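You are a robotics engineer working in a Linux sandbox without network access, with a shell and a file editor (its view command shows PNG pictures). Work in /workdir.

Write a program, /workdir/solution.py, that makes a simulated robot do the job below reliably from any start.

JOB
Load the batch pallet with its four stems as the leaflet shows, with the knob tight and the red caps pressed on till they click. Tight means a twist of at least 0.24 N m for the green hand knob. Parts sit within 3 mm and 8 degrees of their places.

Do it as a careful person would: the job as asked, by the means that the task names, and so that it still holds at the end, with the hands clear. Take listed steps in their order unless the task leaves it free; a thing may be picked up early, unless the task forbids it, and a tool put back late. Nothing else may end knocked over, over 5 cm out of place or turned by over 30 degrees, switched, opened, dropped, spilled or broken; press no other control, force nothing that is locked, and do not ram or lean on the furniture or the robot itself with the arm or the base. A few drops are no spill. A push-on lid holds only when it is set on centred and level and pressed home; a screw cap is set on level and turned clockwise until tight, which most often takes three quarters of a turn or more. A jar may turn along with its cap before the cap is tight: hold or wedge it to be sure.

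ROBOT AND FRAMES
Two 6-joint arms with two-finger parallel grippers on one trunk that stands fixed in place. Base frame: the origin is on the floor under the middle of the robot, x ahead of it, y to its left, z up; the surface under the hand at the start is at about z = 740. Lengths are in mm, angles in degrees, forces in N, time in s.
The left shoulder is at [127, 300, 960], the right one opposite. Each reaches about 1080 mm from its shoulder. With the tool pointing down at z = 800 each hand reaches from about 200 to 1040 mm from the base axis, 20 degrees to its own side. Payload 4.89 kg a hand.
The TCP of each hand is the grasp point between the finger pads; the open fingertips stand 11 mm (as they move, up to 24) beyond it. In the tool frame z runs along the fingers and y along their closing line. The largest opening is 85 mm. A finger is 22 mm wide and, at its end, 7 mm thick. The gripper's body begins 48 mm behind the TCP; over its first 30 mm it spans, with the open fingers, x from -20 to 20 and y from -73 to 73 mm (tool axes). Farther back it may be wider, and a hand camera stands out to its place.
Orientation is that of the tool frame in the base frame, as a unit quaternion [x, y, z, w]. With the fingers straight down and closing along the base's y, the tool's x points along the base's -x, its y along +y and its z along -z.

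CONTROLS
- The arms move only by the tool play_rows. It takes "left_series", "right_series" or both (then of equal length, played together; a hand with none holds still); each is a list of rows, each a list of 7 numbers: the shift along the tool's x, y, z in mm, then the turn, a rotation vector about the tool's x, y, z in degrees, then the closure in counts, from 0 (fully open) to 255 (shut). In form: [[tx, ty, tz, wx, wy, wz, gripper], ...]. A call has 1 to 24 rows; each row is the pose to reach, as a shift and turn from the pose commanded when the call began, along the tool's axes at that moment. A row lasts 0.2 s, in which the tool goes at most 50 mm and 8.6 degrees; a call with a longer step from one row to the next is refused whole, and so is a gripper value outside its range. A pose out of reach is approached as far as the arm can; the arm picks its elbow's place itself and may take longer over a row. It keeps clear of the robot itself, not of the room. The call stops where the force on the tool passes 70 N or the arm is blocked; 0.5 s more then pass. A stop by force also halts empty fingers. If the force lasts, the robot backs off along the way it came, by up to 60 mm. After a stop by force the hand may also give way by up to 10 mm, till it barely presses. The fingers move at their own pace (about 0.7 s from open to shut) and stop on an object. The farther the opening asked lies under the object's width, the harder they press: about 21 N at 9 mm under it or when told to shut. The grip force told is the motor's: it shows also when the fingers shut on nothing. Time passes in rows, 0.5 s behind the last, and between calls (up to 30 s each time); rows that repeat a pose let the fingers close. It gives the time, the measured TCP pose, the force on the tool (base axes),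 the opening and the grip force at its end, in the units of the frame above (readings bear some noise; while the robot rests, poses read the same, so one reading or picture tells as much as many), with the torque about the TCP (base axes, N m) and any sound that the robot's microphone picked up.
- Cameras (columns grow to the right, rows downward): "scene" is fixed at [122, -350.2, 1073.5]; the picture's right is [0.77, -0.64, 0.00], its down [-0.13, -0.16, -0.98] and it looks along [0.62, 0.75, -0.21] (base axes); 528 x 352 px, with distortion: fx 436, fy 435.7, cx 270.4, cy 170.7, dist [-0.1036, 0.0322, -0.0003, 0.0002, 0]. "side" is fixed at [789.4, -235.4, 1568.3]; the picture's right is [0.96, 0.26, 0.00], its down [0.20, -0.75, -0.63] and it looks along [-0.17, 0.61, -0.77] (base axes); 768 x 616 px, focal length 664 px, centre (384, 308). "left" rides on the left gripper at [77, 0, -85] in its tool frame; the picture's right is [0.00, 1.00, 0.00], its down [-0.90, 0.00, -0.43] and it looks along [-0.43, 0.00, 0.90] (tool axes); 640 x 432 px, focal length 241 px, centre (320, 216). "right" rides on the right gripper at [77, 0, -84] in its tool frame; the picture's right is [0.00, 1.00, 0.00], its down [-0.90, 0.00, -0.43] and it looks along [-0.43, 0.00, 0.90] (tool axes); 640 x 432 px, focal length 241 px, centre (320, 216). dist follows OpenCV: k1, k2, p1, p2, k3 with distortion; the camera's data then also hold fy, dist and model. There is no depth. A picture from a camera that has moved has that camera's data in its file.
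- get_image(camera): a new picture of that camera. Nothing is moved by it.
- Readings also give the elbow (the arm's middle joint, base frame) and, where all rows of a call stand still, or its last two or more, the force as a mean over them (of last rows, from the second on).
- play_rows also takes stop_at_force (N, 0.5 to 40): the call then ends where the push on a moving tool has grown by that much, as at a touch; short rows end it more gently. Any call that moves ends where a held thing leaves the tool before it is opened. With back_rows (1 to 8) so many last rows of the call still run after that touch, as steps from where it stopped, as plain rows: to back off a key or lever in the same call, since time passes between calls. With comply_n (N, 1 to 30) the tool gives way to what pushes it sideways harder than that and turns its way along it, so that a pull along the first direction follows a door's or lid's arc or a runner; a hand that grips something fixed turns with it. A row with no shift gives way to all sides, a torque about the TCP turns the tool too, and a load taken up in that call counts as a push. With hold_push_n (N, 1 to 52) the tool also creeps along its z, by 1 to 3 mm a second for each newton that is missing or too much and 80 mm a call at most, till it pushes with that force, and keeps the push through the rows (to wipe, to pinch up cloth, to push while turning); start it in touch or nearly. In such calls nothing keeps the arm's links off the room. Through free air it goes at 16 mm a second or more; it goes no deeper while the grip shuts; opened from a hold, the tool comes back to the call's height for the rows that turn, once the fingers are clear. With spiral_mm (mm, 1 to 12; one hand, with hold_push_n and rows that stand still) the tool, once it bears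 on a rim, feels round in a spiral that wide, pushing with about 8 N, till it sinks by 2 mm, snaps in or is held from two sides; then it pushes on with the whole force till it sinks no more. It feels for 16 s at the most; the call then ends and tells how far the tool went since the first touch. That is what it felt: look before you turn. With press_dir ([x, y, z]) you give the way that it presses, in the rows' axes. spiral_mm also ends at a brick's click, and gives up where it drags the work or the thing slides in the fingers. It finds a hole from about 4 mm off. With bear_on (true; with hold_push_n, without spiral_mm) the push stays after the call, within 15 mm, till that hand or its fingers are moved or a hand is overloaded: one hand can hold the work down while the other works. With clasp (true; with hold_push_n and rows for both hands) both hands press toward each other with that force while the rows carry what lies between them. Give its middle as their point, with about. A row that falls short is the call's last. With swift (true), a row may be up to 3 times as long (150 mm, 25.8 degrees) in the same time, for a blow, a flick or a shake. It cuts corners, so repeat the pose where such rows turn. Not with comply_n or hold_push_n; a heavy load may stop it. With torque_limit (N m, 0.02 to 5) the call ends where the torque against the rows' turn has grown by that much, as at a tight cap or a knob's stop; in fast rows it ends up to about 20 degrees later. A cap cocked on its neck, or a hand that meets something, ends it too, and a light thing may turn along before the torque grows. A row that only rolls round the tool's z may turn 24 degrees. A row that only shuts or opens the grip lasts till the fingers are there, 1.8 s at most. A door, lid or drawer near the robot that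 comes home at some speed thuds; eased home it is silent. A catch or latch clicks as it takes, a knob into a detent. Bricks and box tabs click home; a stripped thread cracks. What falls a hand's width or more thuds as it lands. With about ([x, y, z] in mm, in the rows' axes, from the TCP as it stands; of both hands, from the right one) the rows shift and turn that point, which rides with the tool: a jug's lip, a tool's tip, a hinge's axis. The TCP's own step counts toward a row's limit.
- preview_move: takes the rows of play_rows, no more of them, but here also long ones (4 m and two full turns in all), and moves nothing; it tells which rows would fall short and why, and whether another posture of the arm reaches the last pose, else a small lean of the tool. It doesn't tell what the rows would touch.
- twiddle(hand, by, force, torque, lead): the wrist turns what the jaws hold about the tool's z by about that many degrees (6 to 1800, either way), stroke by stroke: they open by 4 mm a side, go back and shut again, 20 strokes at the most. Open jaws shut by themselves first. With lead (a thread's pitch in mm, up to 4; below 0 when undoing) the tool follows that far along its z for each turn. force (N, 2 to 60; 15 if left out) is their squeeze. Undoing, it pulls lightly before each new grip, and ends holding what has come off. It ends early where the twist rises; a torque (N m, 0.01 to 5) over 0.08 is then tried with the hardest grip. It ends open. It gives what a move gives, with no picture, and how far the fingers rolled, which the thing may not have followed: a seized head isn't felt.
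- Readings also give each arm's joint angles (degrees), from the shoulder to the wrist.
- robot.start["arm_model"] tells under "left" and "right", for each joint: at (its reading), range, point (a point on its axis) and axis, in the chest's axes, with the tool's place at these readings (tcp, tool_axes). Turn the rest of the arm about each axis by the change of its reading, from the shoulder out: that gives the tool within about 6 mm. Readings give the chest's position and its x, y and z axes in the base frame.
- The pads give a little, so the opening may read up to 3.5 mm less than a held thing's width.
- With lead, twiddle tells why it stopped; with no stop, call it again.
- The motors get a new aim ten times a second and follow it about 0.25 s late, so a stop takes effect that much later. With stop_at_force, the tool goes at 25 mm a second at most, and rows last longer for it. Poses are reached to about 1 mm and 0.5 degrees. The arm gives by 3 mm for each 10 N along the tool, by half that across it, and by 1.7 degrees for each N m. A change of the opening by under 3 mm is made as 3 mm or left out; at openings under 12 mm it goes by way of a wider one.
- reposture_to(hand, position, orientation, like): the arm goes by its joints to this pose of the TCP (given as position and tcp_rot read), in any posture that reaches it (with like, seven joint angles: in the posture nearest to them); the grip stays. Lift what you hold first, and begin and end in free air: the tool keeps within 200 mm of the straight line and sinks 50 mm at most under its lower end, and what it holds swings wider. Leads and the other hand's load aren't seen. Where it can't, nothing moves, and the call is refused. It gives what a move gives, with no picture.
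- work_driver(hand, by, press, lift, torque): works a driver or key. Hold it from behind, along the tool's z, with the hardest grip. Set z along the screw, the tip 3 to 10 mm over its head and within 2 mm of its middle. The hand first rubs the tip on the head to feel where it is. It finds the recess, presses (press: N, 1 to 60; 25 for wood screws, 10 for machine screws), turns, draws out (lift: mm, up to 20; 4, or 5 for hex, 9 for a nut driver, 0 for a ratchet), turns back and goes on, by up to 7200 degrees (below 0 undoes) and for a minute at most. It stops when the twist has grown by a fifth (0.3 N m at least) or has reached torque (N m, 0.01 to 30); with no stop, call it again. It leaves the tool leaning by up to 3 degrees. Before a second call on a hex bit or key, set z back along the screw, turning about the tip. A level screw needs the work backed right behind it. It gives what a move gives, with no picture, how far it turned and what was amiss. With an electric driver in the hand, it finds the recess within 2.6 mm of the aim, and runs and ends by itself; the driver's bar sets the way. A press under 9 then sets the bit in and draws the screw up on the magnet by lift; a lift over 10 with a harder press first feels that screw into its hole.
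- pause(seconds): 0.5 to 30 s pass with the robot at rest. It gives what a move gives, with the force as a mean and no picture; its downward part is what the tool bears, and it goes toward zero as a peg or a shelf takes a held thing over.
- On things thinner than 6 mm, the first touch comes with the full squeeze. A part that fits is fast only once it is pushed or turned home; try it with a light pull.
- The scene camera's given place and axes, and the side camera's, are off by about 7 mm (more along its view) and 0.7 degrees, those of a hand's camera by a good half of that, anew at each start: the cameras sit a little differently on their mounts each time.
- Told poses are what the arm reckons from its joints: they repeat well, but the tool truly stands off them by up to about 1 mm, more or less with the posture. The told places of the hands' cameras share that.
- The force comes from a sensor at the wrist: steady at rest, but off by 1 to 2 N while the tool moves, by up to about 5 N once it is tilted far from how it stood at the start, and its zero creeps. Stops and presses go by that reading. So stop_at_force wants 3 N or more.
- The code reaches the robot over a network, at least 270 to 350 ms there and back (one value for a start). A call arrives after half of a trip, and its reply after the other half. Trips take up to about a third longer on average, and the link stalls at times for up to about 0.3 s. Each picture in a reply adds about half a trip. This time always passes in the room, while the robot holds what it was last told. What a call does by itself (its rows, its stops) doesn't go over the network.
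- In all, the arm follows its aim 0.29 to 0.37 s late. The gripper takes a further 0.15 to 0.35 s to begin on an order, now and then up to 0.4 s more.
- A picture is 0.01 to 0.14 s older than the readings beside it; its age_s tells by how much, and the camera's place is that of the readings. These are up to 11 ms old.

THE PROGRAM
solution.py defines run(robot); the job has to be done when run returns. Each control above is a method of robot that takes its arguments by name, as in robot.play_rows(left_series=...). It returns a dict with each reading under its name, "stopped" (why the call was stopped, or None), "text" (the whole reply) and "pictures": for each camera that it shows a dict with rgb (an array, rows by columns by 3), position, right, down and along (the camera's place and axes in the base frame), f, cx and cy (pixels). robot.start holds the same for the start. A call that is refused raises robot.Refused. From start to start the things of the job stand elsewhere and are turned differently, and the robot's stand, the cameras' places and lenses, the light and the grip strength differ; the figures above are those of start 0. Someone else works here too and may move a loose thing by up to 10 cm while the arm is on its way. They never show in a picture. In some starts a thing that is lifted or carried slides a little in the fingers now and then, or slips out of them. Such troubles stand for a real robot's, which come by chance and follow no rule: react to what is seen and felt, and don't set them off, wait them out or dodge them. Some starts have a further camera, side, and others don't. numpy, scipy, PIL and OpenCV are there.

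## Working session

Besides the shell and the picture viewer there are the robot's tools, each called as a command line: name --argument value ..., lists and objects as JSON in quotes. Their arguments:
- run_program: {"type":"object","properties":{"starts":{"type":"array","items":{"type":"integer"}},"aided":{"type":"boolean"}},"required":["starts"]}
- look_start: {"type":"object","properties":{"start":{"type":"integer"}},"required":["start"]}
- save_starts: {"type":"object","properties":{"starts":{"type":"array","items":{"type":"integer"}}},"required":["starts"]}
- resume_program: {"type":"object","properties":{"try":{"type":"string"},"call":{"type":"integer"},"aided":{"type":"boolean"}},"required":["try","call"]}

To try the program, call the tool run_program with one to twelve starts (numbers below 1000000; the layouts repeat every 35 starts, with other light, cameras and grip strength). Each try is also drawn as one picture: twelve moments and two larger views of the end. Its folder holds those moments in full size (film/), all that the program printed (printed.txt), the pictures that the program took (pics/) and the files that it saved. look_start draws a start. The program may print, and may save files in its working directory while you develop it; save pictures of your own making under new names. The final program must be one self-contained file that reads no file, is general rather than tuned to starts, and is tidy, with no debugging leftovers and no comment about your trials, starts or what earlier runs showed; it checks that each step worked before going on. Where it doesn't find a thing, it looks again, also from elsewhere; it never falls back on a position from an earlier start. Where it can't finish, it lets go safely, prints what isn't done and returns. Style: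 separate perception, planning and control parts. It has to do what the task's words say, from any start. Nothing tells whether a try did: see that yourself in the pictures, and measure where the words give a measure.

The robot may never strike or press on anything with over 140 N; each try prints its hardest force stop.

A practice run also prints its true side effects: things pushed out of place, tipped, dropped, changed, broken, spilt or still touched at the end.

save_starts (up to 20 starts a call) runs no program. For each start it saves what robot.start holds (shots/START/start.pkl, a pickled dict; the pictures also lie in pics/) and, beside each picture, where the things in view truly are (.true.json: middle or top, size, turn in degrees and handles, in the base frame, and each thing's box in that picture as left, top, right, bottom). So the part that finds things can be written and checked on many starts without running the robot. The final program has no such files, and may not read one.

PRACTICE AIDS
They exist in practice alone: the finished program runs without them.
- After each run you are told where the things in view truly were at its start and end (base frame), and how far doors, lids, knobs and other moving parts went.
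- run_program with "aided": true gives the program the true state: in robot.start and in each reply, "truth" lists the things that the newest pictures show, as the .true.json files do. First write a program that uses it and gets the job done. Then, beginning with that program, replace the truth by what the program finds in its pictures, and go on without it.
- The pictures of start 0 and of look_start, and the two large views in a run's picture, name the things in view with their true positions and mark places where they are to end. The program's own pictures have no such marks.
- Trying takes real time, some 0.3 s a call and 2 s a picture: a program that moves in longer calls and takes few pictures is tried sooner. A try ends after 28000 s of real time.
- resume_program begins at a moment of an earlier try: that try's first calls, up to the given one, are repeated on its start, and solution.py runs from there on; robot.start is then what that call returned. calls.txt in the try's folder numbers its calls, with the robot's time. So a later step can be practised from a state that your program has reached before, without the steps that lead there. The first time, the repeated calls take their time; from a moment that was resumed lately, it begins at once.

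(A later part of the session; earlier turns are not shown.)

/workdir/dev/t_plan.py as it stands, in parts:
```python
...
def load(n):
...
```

run_program --starts '[203,92,93,94,95,96,97,99,100,101,102,103]'

```text
start 203: the program ran to its end; ended at 830 s after 343 calls; force stops 0; side effects: none; picture: runs/035_start203/film.png
truly, at the start (base frame, mm): round batch pallet middle [468.0, 308.0, 780.0], turned 62.0 degrees; blue stem nest middle [596.0, 541.0, 751.0], turned -161.0 degrees; blasted stem middle [648.0, 466.0, 780.0], turned 67.0 degrees; blue stem nest middle [846.0, 645.0, 751.0], turned 148.0 degrees; blasted stem middle [807.0, 71.0, 780.0], turned 4.0 degrees; blue stem nest middle [759.0, 637.0, 751.0], turned -160.0 degrees; blasted stem middle [604.0, 21.0, 780.0], turned -7.0 degrees; blue stem nest middle [705.0, 437.0, 751.0], turned -118.0 degrees; blasted stem middle [566.0, 126.0, 780.0], turned 28.0 degrees; black clamp disc middle [548.0, 766.0, 750.0], turned -135.0 degrees; thick brass washer middle [497.0, 460.0, 744.0], turned -100.0 degrees; yellow batch peg middle [626.0, 185.0, 758.0], turned 73.0 degrees; red masking cap middle [534.0, 608.0, 748.0], turned 87.0 degrees; red masking cap middle [670.0, -9.0, 748.0], turned 104.0 degrees; red masking cap middle [524.0, 66.0, 748.0], turned 113.0 degrees; red masking cap middle [619.0, 255.0, 748.0], turned -15.0 degrees
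truly, at the end (base frame, mm): round batch pallet middle [468.0, 308.0, 780.0], turned 62.0 degrees; blue stem nest middle [494.0, 356.0, 765.0], turned -118.0 degrees; blasted stem middle [419.0, 334.0, 806.0], turned -27.0 degrees; blue stem nest middle [516.0, 282.0, 765.0], turned 152.0 degrees; blasted stem middle [516.0, 282.0, 806.0], turned -28.0 degrees; blue stem nest middle [441.0, 259.0, 765.0], turned -118.0 degrees; blasted stem middle [441.0, 259.0, 806.0], turned 63.0 degrees; blue stem nest middle [419.0, 334.0, 765.0], turned 152.0 degrees; blasted stem middle [494.0, 356.0, 806.0], turned 62.0 degrees; black clamp disc middle [468.0, 308.0, 788.0], turned -137.0 degrees; thick brass washer middle [467.0, 308.0, 802.0], turned -105.0 degrees; yellow batch peg middle [533.0, 328.0, 766.0], turned 70.0 degrees; red masking cap middle [442.0, 260.0, 842.0], turned 107.0 degrees; red masking cap middle [516.0, 282.0, 842.0], turned 121.0 degrees; red masking cap middle [420.0, 334.0, 842.0], turned 72.0 degrees; red masking cap middle [494.0, 356.0, 842.0], turned -68.0 degrees
The pallet is loaded.

start 92: the program ran to its end; ended at 1012 s after 387 calls; force stops 0; side effects: none; picture: runs/035_start92/film.png
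truly, at the start (base frame, mm): round batch pallet middle [471.0, 397.0, 780.0], turned -2.0 degrees; blue stem nest middle [615.0, 688.0, 751.0], turned -16.0 degrees; blasted stem middle [644.0, 413.0, 780.0], turned 155.0 degrees; blue stem nest middle [678.0, 663.0, 751.0], turned 152.0 degrees; blasted stem middle [705.0, 350.0, 780.0], turned -180.0 degrees; blue stem nest middle [309.0, 545.0, 751.0], turned -142.0 degrees; blasted stem middle [494.0, 132.0, 780.0], turned -118.0 degrees; blue stem nest middle [493.0, 559.0, 751.0], turned 73.0 degrees; blasted stem middle [754.0, 118.0, 780.0], turned -12.0 degrees; black clamp disc middle [697.0, 570.0, 750.0], turned -92.0 degrees; thick brass washer middle [683.0, 792.0, 744.0], turned -65.0 degrees; yellow batch peg middle [689.0, 313.0, 758.0], turned -15.0 degrees; red masking cap middle [674.0, 474.0, 748.0], turned 19.0 degrees; red masking cap middle [570.0, 223.0, 748.0], turned -79.0 degrees; red masking cap middle [402.0, 270.0, 748.0], turned -75.0 degrees; red masking cap middle [710.0, 90.0, 748.0], turned 21.0 degrees
truly, at the end (base frame, mm): round batch pallet middle [471.0, 397.0, 780.0], turned -2.0 degrees; blue stem nest middle [415.0, 399.0, 765.0], turned -3.0 degrees; blasted stem middle [525.0, 394.0, 806.0], turned 179.0 degrees; blue stem nest middle [468.0, 342.0, 765.0], turned -92.0 degrees; blasted stem middle [473.0, 451.0, 806.0], turned -93.0 degrees; blue stem nest middle [473.0, 452.0, 765.0], turned -93.0 degrees; blasted stem middle [416.0, 399.0, 806.0], turned 177.0 degrees; blue stem nest middle [525.0, 395.0, 765.0], turned -2.0 degrees; blasted stem middle [468.0, 342.0, 806.0], turned 89.0 degrees; black clamp disc middle [471.0, 397.0, 788.0], turned -69.0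 degrees; thick brass washer middle [471.0, 397.0, 802.0], turned -44.0 degrees; yellow batch peg middle [517.0, 347.0, 766.0], turned 104.0 degrees; red masking cap middle [416.0, 399.0, 842.0], turned 39.0 degrees; red masking cap middle [473.0, 451.0, 842.0], turned -53.0 degrees; red masking cap middle [525.0, 395.0, 842.0], turned -74.0 degrees; red masking cap middle [468.0, 342.0, 842.0], turned 58.0 degrees
Looking again: the fingers got no proper hold of the washer.
The pallet is loaded.

start 93: the program ran to its end; ended at 867 s after 347 calls; force stops 0; side effects: none; picture: runs/035_start93/film.png
truly, at the start (base frame, mm): round batch pallet middle [631.0, 414.0, 780.0], turned 115.0 degrees; blue stem nest middle [415.0, 520.0, 751.0], turned 112.0 degrees; blasted stem middle [514.0, 144.0, 780.0], turned 89.0 degrees; blue stem nest middle [444.0, 352.0, 751.0], turned 157.0 degrees; blasted stem middle [709.0, 115.0, 780.0], turned 109.0 degrees; blue stem nest middle [411.0, 759.0, 751.0], turned 91.0 degrees; blasted stem middle [445.0, 462.0, 780.0], turned -101.0 degrees; blue stem nest middle [603.0, 717.0, 751.0], turned -135.0 degrees; blasted stem middle [637.0, -1.0, 780.0], turned -50.0 degrees; black clamp disc middle [630.0, 614.0, 750.0], turned -112.0 degrees; thick brass washer middle [733.0, 719.0, 744.0], turned 167.0 degrees; yellow batch peg middle [460.0, 48.0, 758.0], turned 169.0 degrees; red masking cap middle [551.0, -7.0, 748.0], turned 52.0 degrees; red masking cap middle [371.0, 361.0, 748.0], turned 130.0 degrees; red masking cap middle [566.0, 261.0, 748.0], turned 52.0 degrees; red masking cap middle [339.0, 295.0, 748.0], turned -77.0 degrees
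truly, at the end (base frame, mm): round batch pallet middle [631.0, 414.0, 780.0], turned 115.0 degrees; blue stem nest middle [581.0, 391.0, 765.0], turned -155.0 degrees; blasted stem middle [581.0, 391.0, 806.0], turned 25.0 degrees; blue stem nest middle [608.0, 464.0, 765.0], turned 115.0 degrees; blasted stem middle [655.0, 364.0, 806.0], turned 116.0 degrees; blue stem nest middle [681.0, 437.0, 765.0], turned 25.0 degrees; blasted stem middle [608.0, 464.0, 806.0], turned 116.0 degrees; blue stem nest middle [655.0, 364.0, 765.0], turned 115.0 degrees; blasted stem middle [681.0, 437.0, 806.0], turned 25.0 degrees; black clamp disc middle [631.0, 414.0, 788.0], turned -137.0 degrees; thick brass washer middle [631.0, 414.0, 802.0], turned 147.0 degrees; yellow batch peg middle [654.0, 478.0, 766.0], turned -136.0 degrees; red masking cap middle [681.0, 437.0, 842.0], turned 76.0 degrees; red masking cap middle [581.0, 391.0, 842.0], turned 59.0 degrees; red masking cap middle [608.0, 463.0, 842.0], turned 63.0 degrees; red masking cap middle [655.0, 364.0, 842.0], turned 43.0 degrees
The pallet is loaded.

start 94: the program ran to its end; ended at 910 s after 344 calls; force stops 0; side effects: none; picture: runs/035_start94/film.png
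truly, at the start (base frame, mm): round batch pallet middle [547.0, 413.0, 780.0], turned 31.0 degrees; blue stem nest middle [599.0, 721.0, 751.0], turned 142.0 degrees; blasted stem middle [779.0, 242.0, 780.0], turned 126.0 degrees; blue stem nest middle [578.0, 604.0, 751.0], turned 75.0 degrees; blasted stem middle [767.0, 314.0, 780.0], turned -126.0 degrees; blue stem nest middle [660.0, 803.0, 751.0], turned -37.0 degrees; blasted stem middle [566.0, 250.0, 780.0], turned 164.0 degrees; blue stem nest middle [518.0, 640.0, 751.0], turned 54.0 degrees; blasted stem middle [751.0, 52.0, 780.0], turned 72.0 degrees; black clamp disc middle [710.0, 603.0, 750.0], turned -77.0 degrees; thick brass washer middle [734.0, 691.0, 744.0], turned -160.0 degrees; yellow batch peg middle [512.0, 224.0, 758.0], turned 93.0 degrees; red masking cap middle [690.0, 359.0, 748.0], turned -152.0 degrees; red masking cap middle [484.0, 183.0, 748.0], turned -58.0 degrees; red masking cap middle [795.0, 167.0, 748.0], turned 94.0 degrees; red masking cap middle [588.0, 108.0, 748.0], turned 95.0 degrees
truly, at the end (base frame, mm): round batch pallet middle [547.0, 413.0, 780.0], turned 31.0 degrees; blue stem nest middle [500.0, 384.0, 765.0], turned -148.0 degrees; blasted stem middle [501.0, 384.0, 806.0], turned -148.0 degrees; blue stem nest middle [594.0, 441.0, 765.0], turned 31.0 degrees; blasted stem middle [519.0, 459.0, 806.0], turned 120.0 degrees; blue stem nest middle [576.0, 365.0, 765.0], turned -59.0 degrees; blasted stem middle [594.0, 441.0, 806.0], turned -150.0 degrees; blue stem nest middle [519.0, 460.0, 765.0], turned -59.0 degrees; blasted stem middle [576.0, 365.0, 806.0], turned -58.0 degrees; black clamp disc middle [548.0, 413.0, 788.0], turned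 -96.0 degrees; thick brass washer middle [547.0, 413.0, 802.0], turned -179.0 degrees; yellow batch peg middle [614.0, 397.0, 766.0], turned -116.0 degrees; red masking cap middle [594.0, 441.0, 842.0], turned -131.0 degrees; red masking cap middle [519.0, 459.0, 842.0], turned -38.0 degrees; red masking cap middle [576.0, 365.0, 842.0], turned 110.0 degrees; red masking cap middle [501.0, 384.0, 842.0], turned 35.0 degrees
The pallet is loaded.

start 95: the program ran to its end; ended at 848 s after 345 calls; force stops 0; side effects: none; picture: runs/035_start95/film.png
truly, at the start (base frame, mm): round batch pallet middle [585.0, 452.0, 780.0], turned -88.0 degrees; blue stem nest middle [721.0, 682.0, 751.0], turned 164.0 degrees; blasted stem middle [548.0, 240.0, 780.0], turned -169.0 degrees; blue stem nest middle [586.0, 726.0, 751.0], turned -33.0 degrees; blasted stem middle [743.0, 260.0, 780.0], turned 45.0 degrees; blue stem nest middle [524.0, 619.0, 751.0], turned 111.0 degrees; blasted stem middle [500.0, 261.0, 780.0], turned -107.0 degrees; blue stem nest middle [720.0, 554.0, 751.0], turned 56.0 degrees; blasted stem middle [507.0, 185.0, 780.0], turned 175.0 degrees; black clamp disc middle [635.0, 604.0, 750.0], turned -91.0 degrees; thick brass washer middle [720.0, 776.0, 744.0], turned 170.0 degrees; yellow batch peg middle [436.0, 242.0, 758.0], turned -112.0 degrees; red masking cap middle [438.0, 464.0, 748.0], turned -126.0 degrees; red masking cap middle [479.0, 219.0, 748.0], turned -103.0 degrees; red masking cap middle [554.0, 313.0, 748.0], turned 37.0 degrees; red masking cap middle [387.0, 371.0, 748.0], turned -116.0 degrees
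truly, at the end (base frame, mm): round batch pallet middle [585.0, 452.0, 780.0], turned -88.0 degrees; blue stem nest middle [583.0, 508.0, 765.0], turned -88.0 degrees; blasted stem middle [640.0, 454.0, 806.0], turned -177.0 degrees; blue stem nest middle [530.0, 451.0, 765.0], turned 2.0 degrees; blasted stem middle [583.0, 508.0, 806.0], turned 91.0 degrees; blue stem nest middle [640.0, 454.0, 765.0], turned -178.0 degrees; blasted stem middle [586.0, 398.0, 806.0], turned -88.0 degrees; blue stem nest middle [587.0, 397.0, 765.0], turned 92.0 degrees; blasted stem middle [530.0, 451.0, 806.0], turned -177.0 degrees; black clamp disc middle [585.0, 452.0, 788.0], turned -69.0 degrees; thick brass washer middle [585.0, 453.0, 802.0], turned -168.0 degrees; yellow batch peg middle [538.0, 403.0, 766.0], turned -81.0 degrees; red masking cap middle [640.0, 454.0, 842.0], turned -107.0 degrees; red masking cap middle [530.0, 451.0, 842.0], turned -85.0 degrees; red masking cap middle [586.0, 398.0, 842.0], turned -13.0 degrees; red masking cap middle [583.0, 508.0, 842.0], turned -99.0 degrees
The pallet is loaded.

start 96: the program ran to its end; ended at 885 s after 349 calls; force stops 0; side effects: none; picture: runs/035_start96/film.png
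truly, at the start (base frame, mm): round batch pallet middle [602.0, 452.0, 780.0], turned -91.0 degrees; blue stem nest middle [360.0, 595.0, 751.0], turned -42.0 degrees; blasted stem middle [362.0, 264.0, 780.0], turned 107.0 degrees; blue stem nest middle [767.0, 802.0, 751.0], turned 99.0 degrees; blasted stem middle [751.0, 174.0, 780.0], turned 57.0 degrees; blue stem nest middle [416.0, 334.0, 751.0], turned 128.0 degrees; blasted stem middle [604.0, 60.0, 780.0], turned 136.0 degrees; blue stem nest middle [530.0, 738.0, 751.0], turned -142.0 degrees; blasted stem middle [488.0, 287.0, 780.0], turned -65.0 degrees; black clamp disc middle [626.0, 636.0, 750.0], turned -61.0 degrees; thick brass washer middle [556.0, 830.0, 744.0], turned 100.0 degrees; yellow batch peg middle [520.0, 177.0, 758.0], turned -27.0 degrees; red masking cap middle [527.0, 217.0, 748.0], turned -169.0 degrees; red masking cap middle [549.0, 316.0, 748.0], turned -130.0 degrees; red masking cap middle [459.0, 67.0, 748.0], turned -126.0 degrees; red masking cap middle [400.0, 117.0, 748.0], turned -52.0 degrees
truly, at the end (base frame, mm): round batch pallet middle [602.0, 452.0, 780.0], turned -91.0 degrees; blue stem nest middle [657.0, 450.0, 765.0], turned -1.0 degrees; blasted stem middle [657.0, 450.0, 806.0], turned 179.0 degrees; blue stem nest middle [547.0, 454.0, 765.0], turned -1.0 degrees; blasted stem middle [603.0, 506.0, 806.0], turned 88.0 degrees; blue stem nest middle [600.0, 397.0, 765.0], turned -91.0 degrees; blasted stem middle [547.0, 454.0, 806.0], turned 179.0 degrees; blue stem nest middle [603.0, 507.0, 765.0], turned -92.0 degrees; blasted stem middle [600.0, 397.0, 806.0], turned 89.0 degrees; black clamp disc middle [602.0, 452.0, 788.0], turned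 -43.0 degrees; yellow batch peg middle [552.0, 405.0, 766.0], turned 0.0 degrees; red masking cap middle [656.0, 450.0, 842.0], turned 177.0 degrees; red masking cap middle [600.0, 397.0, 842.0], turned -103.0 degrees; red masking cap middle [547.0, 454.0, 842.0], turned -102.0 degrees; red masking cap middle [603.0, 506.0, 842.0], turned -37.0 degrees; green hand knob middle [602.0, 452.0, 817.0], turned -168.0 degrees
The pallet is loaded.

start 97: the program ran to its end; ended at 858 s after 351 calls; force stops 0; side effects: none; picture: runs/035_start97/film.png
truly, at the start (base frame, mm): round batch pallet middle [619.0, 410.0, 780.0], turned -65.0 degrees; blue stem nest middle [592.0, 568.0, 751.0], turned 66.0 degrees; blasted stem middle [408.0, 314.0, 780.0], turned 152.0 degrees; blue stem nest middle [690.0, 575.0, 751.0], turned 19.0 degrees; blasted stem middle [418.0, 50.0, 780.0], turned 138.0 degrees; blue stem nest middle [639.0, 718.0, 751.0], turned 139.0 degrees; blasted stem middle [383.0, 227.0, 780.0], turned 85.0 degrees; blue stem nest middle [423.0, 394.0, 751.0], turned 81.0 degrees; blasted stem middle [530.0, -35.0, 780.0], turned -88.0 degrees; black clamp disc middle [333.0, 529.0, 750.0], turned -169.0 degrees; thick brass washer middle [678.0, 655.0, 744.0], turned -70.0 degrees; yellow batch peg middle [569.0, 228.0, 758.0], turned -28.0 degrees; red masking cap middle [458.0, 329.0, 748.0], turned -32.0 degrees; red masking cap middle [517.0, 601.0, 748.0], turned -112.0 degrees; red masking cap middle [422.0, 112.0, 748.0], turned -66.0 degrees; red masking cap middle [345.0, 205.0, 748.0], turned -94.0 degrees
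truly, at the end (base frame, mm): round batch pallet middle [619.0, 410.0, 780.0], turned -65.0 degrees; blue stem nest middle [641.0, 360.0, 765.0], turned -65.0 degrees; blasted stem middle [641.0, 360.0, 806.0], turned 115.0 degrees; blue stem nest middle [669.0, 433.0, 765.0], turned 24.0 degrees; blasted stem middle [596.0, 460.0, 806.0], turned 115.0 degrees; blue stem nest middle [568.0, 387.0, 765.0], turned -156.0 degrees; blasted stem middle [668.0, 433.0, 806.0], turned 24.0 degrees; blue stem nest middle [596.0, 460.0, 765.0], turned -65.0 degrees; blasted stem middle [569.0, 388.0, 806.0], turned -156.0 degrees; black clamp disc middle [619.0, 411.0, 788.0], turned 165.0 degrees; thick brass washer middle [619.0, 410.0, 802.0], turned -96.0 degrees; yellow batch peg middle [595.0, 346.0, 766.0], turned 26.0 degrees; red masking cap middle [641.0, 360.0, 842.0], turned -22.0 degrees; red masking cap middle [668.0, 433.0, 842.0], turned -102.0 degrees; red masking cap middle [569.0, 388.0, 842.0], turned -72.0 degrees; red masking cap middle [596.0, 460.0, 842.0], turned -99.0 degrees
The pallet is loaded.

start 99: the program ran to its end; ended at 931 s after 355 calls; force stops 0; side effects: none; picture: runs/035_start99/film.png
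truly, at the start (base frame, mm): round batch pallet middle [666.0, 461.0, 780.0], turned -3.0 degrees; blue stem nest middle [479.0, 654.0, 751.0], turned 131.0 degrees; blasted stem middle [579.0, 110.0, 780.0], turned 175.0 degrees; blue stem nest middle [589.0, 672.0, 751.0], turned -124.0 degrees; blasted stem middle [592.0, 233.0, 780.0], turned 22.0 degrees; blue stem nest middle [855.0, 776.0, 751.0], turned 59.0 degrees; blasted stem middle [569.0, 325.0, 780.0], turned 169.0 degrees; blue stem nest middle [530.0, 461.0, 751.0], turned -163.0 degrees; blasted stem middle [811.0, 156.0, 780.0], turned 29.0 degrees; black clamp disc middle [749.0, 626.0, 750.0], turned 158.0 degrees; thick brass washer middle [652.0, 822.0, 744.0], turned 149.0 degrees; yellow batch peg middle [713.0, 86.0, 758.0], turned 12.0 degrees; red masking cap middle [443.0, 117.0, 748.0], turned -79.0 degrees; red masking cap middle [496.0, 378.0, 748.0], turned 159.0 degrees; red masking cap middle [451.0, 576.0, 748.0], turned 141.0 degrees; red masking cap middle [545.0, 189.0, 748.0], turned -94.0 degrees
truly, at the end (base frame, mm): round batch pallet middle [666.0, 461.0, 780.0], turned -3.0 degrees; blue stem nest middle [611.0, 464.0, 765.0], turned 177.0 degrees; blasted stem middle [663.0, 406.0, 806.0], turned -93.0 degrees; blue stem nest middle [669.0, 516.0, 765.0], turned -93.0 degrees; blasted stem middle [669.0, 516.0, 806.0], turned 87.0 degrees; blue stem nest middle [663.0, 406.0, 765.0], turned 87.0 degrees; blasted stem middle [721.0, 458.0, 806.0], turned 176.0 degrees; blue stem nest middle [721.0, 458.0, 765.0], turned 177.0 degrees; blasted stem middle [611.0, 464.0, 806.0], turned -2.0 degrees; black clamp disc middle [666.0, 461.0, 788.0], turned 179.0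 degrees; thick brass washer middle [666.0, 461.0, 802.0], turned 164.0 degrees; yellow batch peg middle [711.0, 410.0, 766.0], turned 128.0 degrees; red masking cap middle [663.0, 406.0, 842.0], turned -60.0 degrees; red masking cap middle [721.0, 458.0, 842.0], turned -167.0 degrees; red masking cap middle [669.0, 516.0, 842.0], turned 172.0 degrees; red masking cap middle [611.0, 464.0, 842.0], turned -142.0 degrees
The pallet is loaded.

start 100: the program ran to its end; ended at 939 s after 377 calls; force stops 0; side effects: none; picture: runs/035_start100/film.png
truly, at the start (base frame, mm): round batch pallet middle [698.0, 382.0, 780.0], turned -95.0 degrees; blue stem nest middle [608.0, 586.0, 751.0], turned 119.0 degrees; blasted stem middle [703.0, -9.0, 780.0], turned -4.0 degrees; blue stem nest middle [718.0, 725.0, 751.0], turned -96.0 degrees; blasted stem middle [652.0, 523.0, 780.0], turned 0.0 degrees; blue stem nest middle [429.0, 644.0, 751.0], turned -174.0 degrees; blasted stem middle [566.0, 133.0, 780.0], turned 106.0 degrees; blue stem nest middle [520.0, 418.0, 751.0], turned -92.0 degrees; blasted stem middle [516.0, 345.0, 780.0], turned -13.0 degrees; black clamp disc middle [771.0, 573.0, 750.0], turned -92.0 degrees; thick brass washer middle [842.0, 750.0, 744.0], turned 139.0 degrees; yellow batch peg middle [632.0, 86.0, 758.0], turned -79.0 degrees; red masking cap middle [522.0, 9.0, 748.0], turned -79.0 degrees; red masking cap middle [750.0, 23.0, 748.0], turned 175.0 degrees; red masking cap middle [837.0, 188.0, 748.0], turned -146.0 degrees; red masking cap middle [553.0, 181.0, 748.0], turned -169.0 degrees
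truly, at the end (base frame, mm): round batch pallet middle [698.0, 382.0, 780.0], turned -95.0 degrees; blue stem nest middle [753.0, 377.0, 765.0], turned 175.0 degrees; blasted stem middle [643.0, 388.0, 806.0], turned -4.0 degrees; blue stem nest middle [703.0, 437.0, 765.0], turned -95.0 degrees; blasted stem middle [693.0, 328.0, 806.0], turned 85.0 degrees; blue stem nest middle [643.0, 387.0, 765.0], turned 175.0 degrees; blasted stem middle [703.0, 437.0, 806.0], turned -96.0 degrees; blue stem nest middle [693.0, 328.0, 765.0], turned -95.0 degrees; blasted stem middle [753.0, 377.0, 806.0], turned -5.0 degrees; black clamp disc middle [698.0, 383.0, 788.0], turned -77.0 degrees; thick brass washer middle [698.0, 382.0, 802.0], turned 154.0 degrees; yellow batch peg middle [646.0, 339.0, 766.0], turned -54.0 degrees; red masking cap middle [643.0, 388.0, 842.0], turned -158.0 degrees; red masking cap middle [703.0, 437.0, 842.0], turned -164.0 degrees; red masking cap middle [693.0, 328.0, 842.0], turned -110.0 degrees; red masking cap middle [753.0, 377.0, 842.0], turned -130.0 degrees
Looking again: the fingers got no proper hold of the nest.
The pallet is loaded.

start 101: the program ran to its end; ended at 865 s after 352 calls; force stops 0; side effects: none; picture: runs/035_start101/film.png
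truly, at the start (base frame, mm): round batch pallet middle [705.0, 383.0, 780.0], turned -85.0 degrees; blue stem nest middle [615.0, 737.0, 751.0], turned -127.0 degrees; blasted stem middle [607.0, 137.0, 780.0], turned -134.0 degrees; blue stem nest middle [763.0, 773.0, 751.0], turned 148.0 degrees; blasted stem middle [782.0, 93.0, 780.0], turned 23.0 degrees; blue stem nest middle [538.0, 487.0, 751.0], turned 45.0 degrees; blasted stem middle [548.0, 404.0, 780.0], turned 138.0 degrees; blue stem nest middle [817.0, 663.0, 751.0], turned 93.0 degrees; blasted stem middle [559.0, 233.0, 780.0], turned 91.0 degrees; black clamp disc middle [666.0, 590.0, 750.0], turned -65.0 degrees; thick brass washer middle [862.0, 683.0, 744.0], turned -113.0 degrees; yellow batch peg middle [829.0, 74.0, 758.0], turned 158.0 degrees; red masking cap middle [799.0, 14.0, 748.0], turned -165.0 degrees; red masking cap middle [641.0, 0.0, 748.0], turned -91.0 degrees; red masking cap middle [687.0, 176.0, 748.0], turned 98.0 degrees; red masking cap middle [629.0, 231.0, 748.0], turned -91.0 degrees
truly, at the end (base frame, mm): round batch pallet middle [705.0, 383.0, 780.0], turned -85.0 degrees; blue stem nest middle [700.0, 438.0, 765.0], turned -86.0 degrees; blasted stem middle [700.0, 437.0, 806.0], turned -86.0 degrees; blue stem nest middle [650.0, 378.0, 765.0], turned -175.0 degrees; blasted stem middle [650.0, 378.0, 806.0], turned 6.0 degrees; blue stem nest middle [710.0, 328.0, 765.0], turned 95.0 degrees; blasted stem middle [710.0, 328.0, 806.0], turned -86.0 degrees; blue stem nest middle [759.0, 387.0, 765.0], turned 5.0 degrees; blasted stem middle [760.0, 387.0, 806.0], turned 4.0 degrees; black clamp disc middle [705.0, 383.0, 789.0], turned -35.0 degrees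; thick brass washer middle [704.0, 383.0, 803.0], turned -89.0 degrees; yellow batch peg middle [661.0, 331.0, 766.0], turned -153.0 degrees; red masking cap middle [700.0, 437.0, 842.0], turned -171.0 degrees; red masking cap middle [650.0, 378.0, 842.0], turned -70.0 degrees; red masking cap middle [760.0, 387.0, 843.0], turned 132.0 degrees; red masking cap middle [710.0, 328.0, 843.0], turned -71.0 degrees
The pallet is loaded.

start 102: the program ran to its end; ended at 854 s after 348 calls; force stops 0; side effects: none; picture: runs/035_start102/film.png
truly, at the start (base frame, mm): round batch pallet middle [646.0, 373.0, 780.0], turned -154.0 degrees; blue stem nest middle [936.0, 768.0, 751.0], turned -146.0 degrees; blasted stem middle [789.0, 159.0, 780.0], turned -67.0 degrees; blue stem nest middle [864.0, 409.0, 751.0], turned -105.0 degrees; blasted stem middle [800.0, 269.0, 780.0], turned -171.0 degrees; blue stem nest middle [837.0, 695.0, 751.0], turned 25.0 degrees; blasted stem middle [723.0, 218.0, 780.0], turned -13.0 degrees; blue stem nest middle [735.0, 533.0, 751.0], turned -77.0 degrees; blasted stem middle [695.0, 144.0, 780.0], turned -5.0 degrees; black clamp disc middle [895.0, 594.0, 750.0], turned -89.0 degrees; thick brass washer middle [617.0, 574.0, 744.0], turned -179.0 degrees; yellow batch peg middle [802.0, 44.0, 758.0], turned 146.0 degrees; red masking cap middle [967.0, 64.0, 748.0], turned -130.0 degrees; red masking cap middle [812.0, -33.0, 748.0], turned -2.0 degrees; red masking cap middle [822.0, 215.0, 748.0], turned 73.0 degrees; red masking cap middle [711.0, 36.0, 748.0], turned 20.0 degrees
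truly, at the end (base frame, mm): round batch pallet middle [645.0, 373.0, 780.0], turned -154.0 degrees; blue stem nest middle [621.0, 422.0, 765.0], turned 116.0 degrees; blasted stem middle [621.0, 422.0, 806.0], turned -65.0 degrees; blue stem nest middle [670.0, 324.0, 765.0], turned 116.0 degrees; blasted stem middle [670.0, 324.0, 806.0], turned 115.0 degrees; blue stem nest middle [695.0, 397.0, 765.0], turned 26.0 degrees; blasted stem middle [596.0, 349.0, 806.0], turned 26.0 degrees; blue stem nest middle [596.0, 349.0, 765.0], turned 26.0 degrees; blasted stem middle [694.0, 397.0, 806.0], turned 26.0 degrees; black clamp disc middle [646.0, 373.0, 788.0], turned -113.0 degrees; thick brass washer middle [645.0, 373.0, 802.0], turned -168.0 degrees; yellow batch peg middle [581.0, 395.0, 766.0], turned 113.0 degrees; red masking cap middle [621.0, 422.0, 842.0], turned -134.0 degrees; red masking cap middle [694.0, 397.0, 842.0], turned 18.0 degrees; red masking cap middle [596.0, 349.0, 842.0], turned 109.0 degrees; red masking cap middle [670.0, 324.0, 842.0], turned 40.0 degrees
The pallet is loaded.

start 103: the program ran to its end; ended at 931 s after 367 calls; force stops 0; side effects: none; picture: runs/035_start103/film.png
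truly, at the start (base frame, mm): round batch pallet middle [483.0, 506.0, 780.0], turned -176.0 degrees; blue stem nest middle [748.0, 470.0, 751.0], turned 3.0 degrees; blasted stem middle [658.0, 547.0, 780.0], turned 111.0 degrees; blue stem nest middle [760.0, 635.0, 751.0], turned 147.0 degrees; blasted stem middle [811.0, 174.0, 780.0], turned 165.0 degrees; blue stem nest middle [604.0, 383.0, 751.0], turned -4.0 degrees; blasted stem middle [402.0, 328.0, 780.0], turned 2.0 degrees; blue stem nest middle [506.0, 742.0, 751.0], turned 127.0 degrees; blasted stem middle [741.0, 398.0, 780.0], turned 106.0 degrees; black clamp disc middle [624.0, 774.0, 750.0], turned 36.0 degrees; thick brass washer middle [573.0, 661.0, 744.0], turned -143.0 degrees; yellow batch peg middle [557.0, 357.0, 758.0], turned -98.0 degrees; red masking cap middle [758.0, 190.0, 748.0], turned 106.0 degrees; red masking cap middle [717.0, 539.0, 748.0], turned -77.0 degrees; red masking cap middle [634.0, 99.0, 748.0], turned -64.0 degrees; red masking cap middle [528.0, 318.0, 748.0], turned 104.0 degrees
truly, at the end (base frame, mm): round batch pallet middle [483.0, 506.0, 780.0], turned -176.0 degrees; blue stem nest middle [537.0, 509.0, 765.0], turned 4.0 degrees; blasted stem middle [428.0, 502.0, 806.0], turned -176.0 degrees; blue stem nest middle [479.0, 561.0, 765.0], turned -86.0 degrees; blasted stem middle [479.0, 560.0, 806.0], turned -86.0 degrees; blue stem nest middle [427.0, 502.0, 765.0], turned 4.0 degrees; blasted stem middle [486.0, 451.0, 806.0], turned 94.0 degrees; blue stem nest middle [486.0, 451.0, 765.0], turned -86.0 degrees; blasted stem middle [537.0, 509.0, 806.0], turned -176.0 degrees; black clamp disc middle [483.0, 506.0, 789.0], turned 60.0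 degrees; thick brass washer middle [483.0, 505.0, 802.0], turned -120.0 degrees; yellow batch peg middle [431.0, 551.0, 766.0], turned -155.0 degrees; red masking cap middle [537.0, 509.0, 842.0], turned 124.0 degrees; red masking cap middle [486.0, 451.0, 842.0], turned -118.0 degrees; red masking cap middle [479.0, 560.0, 842.0], turned -45.0 degrees; red masking cap middle [428.0, 502.0, 842.0], turned 122.0 degrees
The pallet is loaded.
```

```bash
cd /workdir; md5sum solution.py runs/035_start*/solution.py | cut -c1-32 | sort | uniq -c; grep -c -E "dbg|pickle|open\(" solution.py
for d in runs/035_start*; do echo "$d twiddles $(grep -c twiddle $d/calls.txt) | $(tr '\n' ' ' < $d/printed.txt)"; done
ls runs/035_start96/pics | tail -4; ls runs/035_start92/pics | sed -n '1,3p'
python3 - <<'E'
import glob,cv2,numpy as np
tiles=[]
for d in sorted(glob.glob('/workdir/runs/035_start*')):
    f=sorted(glob.glob(d+'/pics/*left*.png'))[-2]
    im=cv2.imread(f); im=cv2.resize(im[30:270,200:440],(320,320),interpolation=cv2.INTER_CUBIC)
    cv2.putText(im,d.split('start')[1],(5,22),0,0.7,(0,255,255),2); tiles.append(im)
cv2.imwrite('/workdir/dev/ends.png',np.vstack([np.hstack(tiles[i:i+4]) for i in (0,4,8)]))
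E
```

```text
     13 3e9dae030326c85d07edd2c0500ba711
0
runs/035_start100 twiddles 5 | Looking again: the fingers got no proper hold of the nest. The pallet is loaded. 
runs/035_start101 twiddles 5 | The pallet is loaded. 
runs/035_start102 twiddles 5 | The pallet is loaded. 
runs/035_start103 twiddles 5 | The pallet is loaded. 
runs/035_start203 twiddles 5 | The pallet is loaded. 
runs/035_start92 twiddles 5 | Looking again: the fingers got no proper hold of the washer. The pallet is loaded. 
runs/035_start93 twiddles 5 | The pallet is loaded. 
runs/035_start94 twiddles 5 | The pallet is loaded. 
runs/035_start95 twiddles 5 | The pallet is loaded. 
runs/035_start96 twiddles 5 | The pallet is loaded. 
runs/035_start97 twiddles 5 | The pallet is loaded. 
runs/035_start99 twiddles 5 | The pallet is loaded. 
391_left.json
391_left.png
393_left.json
393_left.png
000_left.json
000_left.png
000_right.json
```

View /workdir/runs/035_start96/film.png

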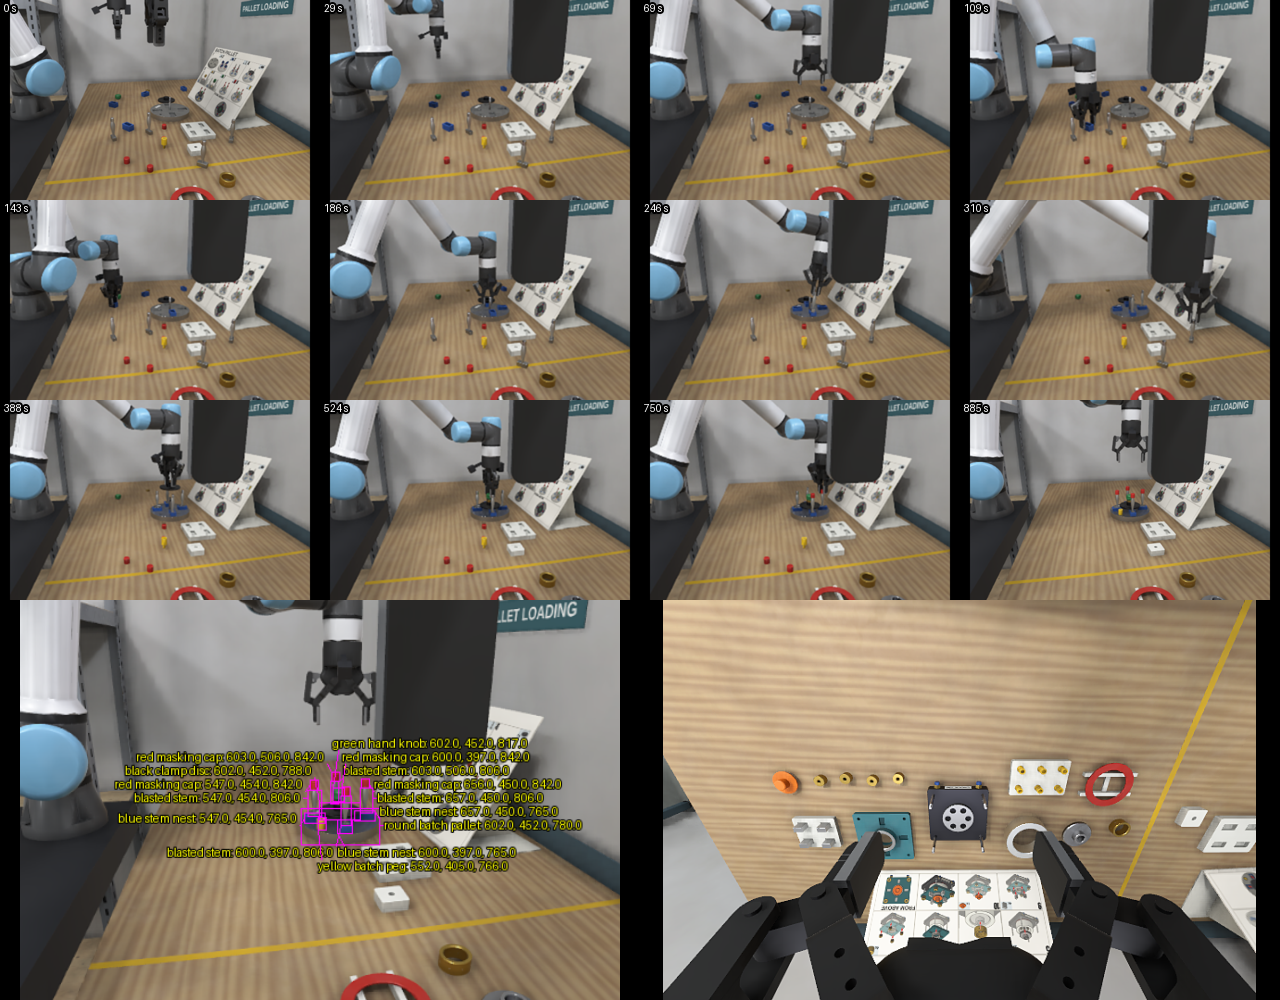

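View /workdir/dev/ends.png

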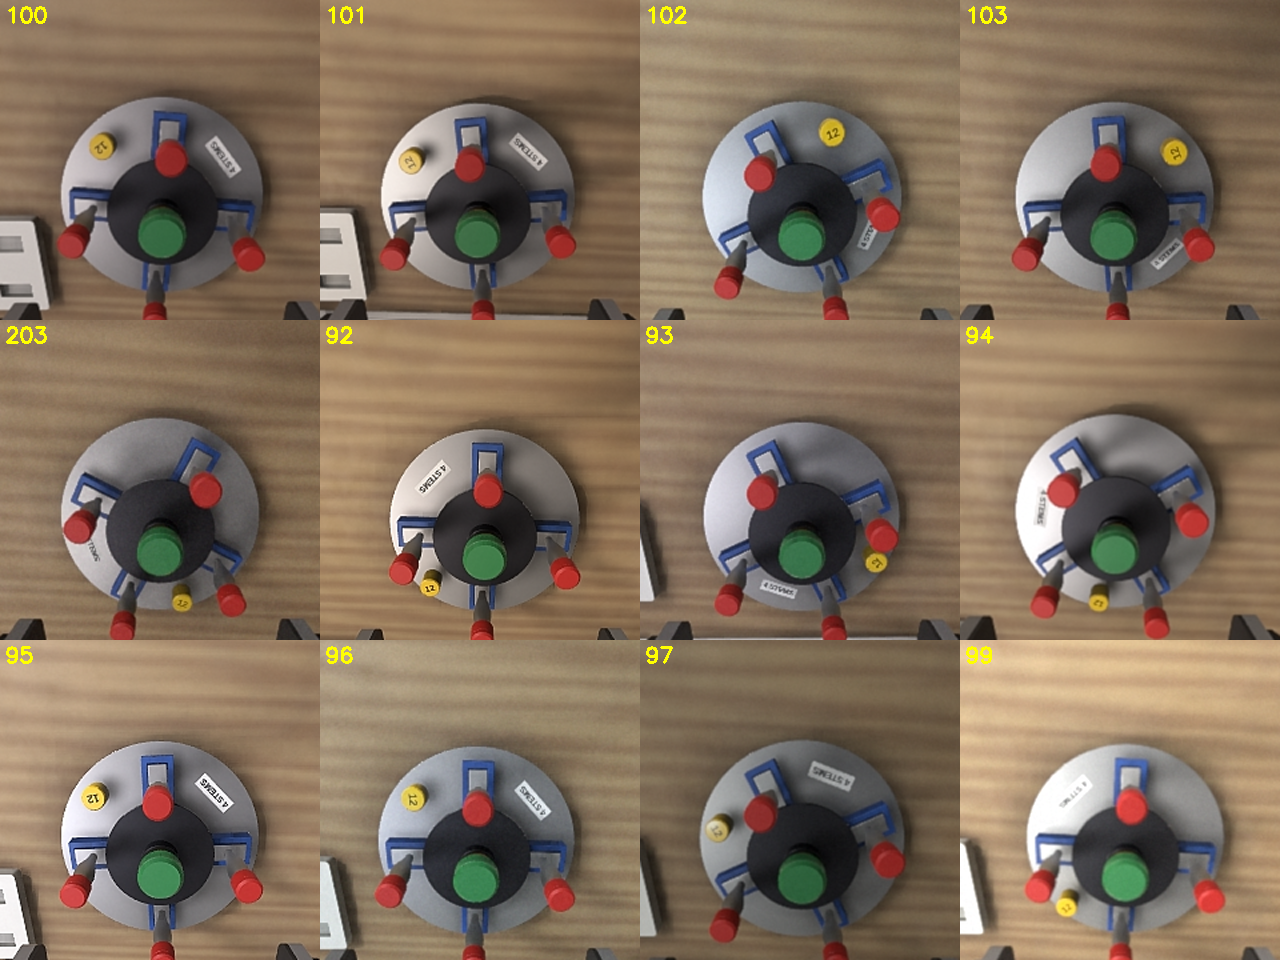

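```bash
cd /workdir; cat > dev/t_miss.py <<'E'
import glob,json,numpy as np
for s in (92,100):
    print('==',s)
    fs=sorted(glob.glob(f'/workdir/runs/035_start{s}/pics/*_left.json'))
    print(list(json.load(open(fs[5])).keys()))
    out=[]
    for f in fs:
        d=json.load(open(f)); p=np.array(d['position']); a=np.array(d['along']); g=p+a*(741-p[2])/a[2]
        out.append(f"{f[-13:-10]}:({g[0]:.0f},{g[1]:.0f},h{p[2]-741:.0f})")
    print(' '.join(out[17:52] if s==100 else out[58:92]))
E
python3 dev/t_miss.py
```

```text
== 92
['position', 'right', 'down', 'along', 'f', 'cx', 'cy', 'age_s']
236:(490,413,h211) 243:(492,413,h213) 246:(686,792,h166) 255:(479,349,h289) 257:(520,399,h288) 259:(478,445,h288) 262:(703,761,h306) 265:(719,794,h305) 267:(700,824,h305) 270:(654,790,h126) 273:(702,783,h127) 276:(701,824,h126) 278:(661,823,h126) 282:(686,804,h167) 286:(659,797,h110) 289:(498,415,h230) 292:(489,408,h205) 297:(498,414,h228) 300:(545,637,h174) 305:(520,630,h116) 307:(507,402,h236) 310:(496,401,h210) 336:(511,397,h243) 339:(407,272,h171) 343:(381,263,h112) 346:(555,413,h234) 353:(564,419,h258) 356:(577,224,h170) 361:(549,217,h112) 364:(499,475,h234) 371:(508,483,h257) 374:(678,475,h170) 378:(653,468,h113) 382:(444,418,h234)
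== 100
['position', 'right', 'down', 'along', 'f', 'cx', 'cy', 'age_s']
044:(731,383,h232) 047:(696,417,h232) 051:(521,426,h177) 057:(520,399,h120) 060:(694,326,h158) 067:(695,342,h192) 072:(613,578,h177) 077:(600,604,h119) 079:(777,377,h210) 083:(751,379,h156) 089:(767,378,h191) 093:(718,733,h176) 104:(708,336,h288) 106:(745,382,h288) 109:(707,427,h288) 112:(736,696,h306) 115:(753,726,h305) 117:(736,756,h305) 121:(767,711,h133) 123:(804,717,h133) 126:(804,763,h132) 128:(757,764,h133) 132:(782,748,h176) 136:(778,721,h118) 140:(704,435,h155) 145:(705,452,h191) 149:(427,644,h196) 153:(402,642,h141) 156:(619,390,h178) 162:(642,388,h210) 165:(688,524,h233) 170:(660,525,h175) 172:(697,367,h242) 175:(696,360,h226) 184:(698,374,h259)
```

```bash
cd /workdir; python3 - <<'E'
import json,cv2,numpy as np
rows=[]
for s,names,true,z in ((92,('246','265','282'),(683,792),748),(100,('093','115','132'),(718,725),762)):
    row=[]
    for n in names:
        b=f'/workdir/runs/035_start{s}/pics/{n}_left'; d=json.load(open(b+'.json')); im=cv2.imread(b+'.png')
        xs,ys=np.meshgrid(np.linspace(100,-100,400),np.linspace(100,-100,400),indexing='ij')
        P=np.stack([true[0]+xs,true[1]+ys,np.full_like(xs,z)],-1)-d['position']
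        w=P@d['along']; u=d['cx']+d['f']*(P@d['right'])/w; v=d['cy']+d['f']*(P@d['down'])/w
        t=cv2.remap(im,np.float32(u),np.float32(v),cv2.INTER_CUBIC)
        cv2.drawMarker(t,(200,200),(255,0,255),cv2.MARKER_CROSS,14,1); cv2.putText(t,f'{s} pic {n}',(5,22),0,0.7,(0,255,255),2); row.append(t)
    rows.append(np.hstack(row))
cv2.imwrite('/workdir/dev/miss.png',np.vstack(rows))
E
```

```text
(no output)
```

View /workdir/dev/miss.png

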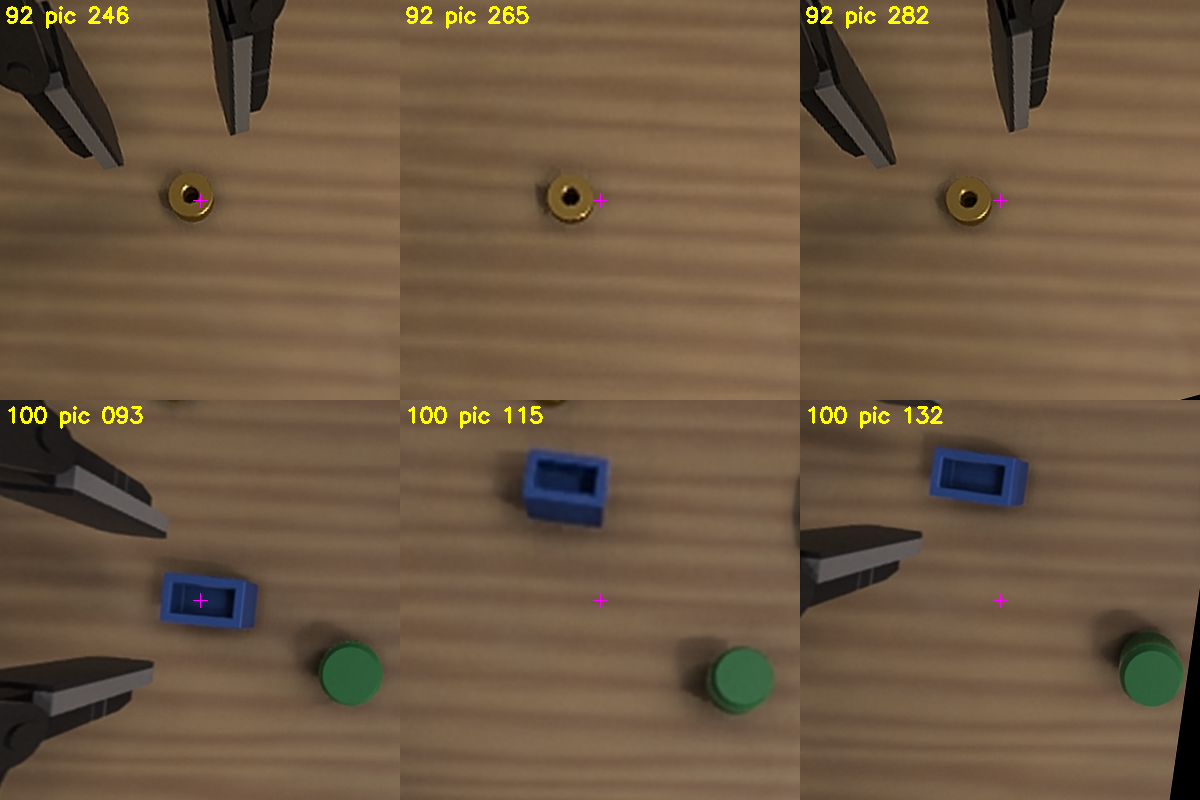

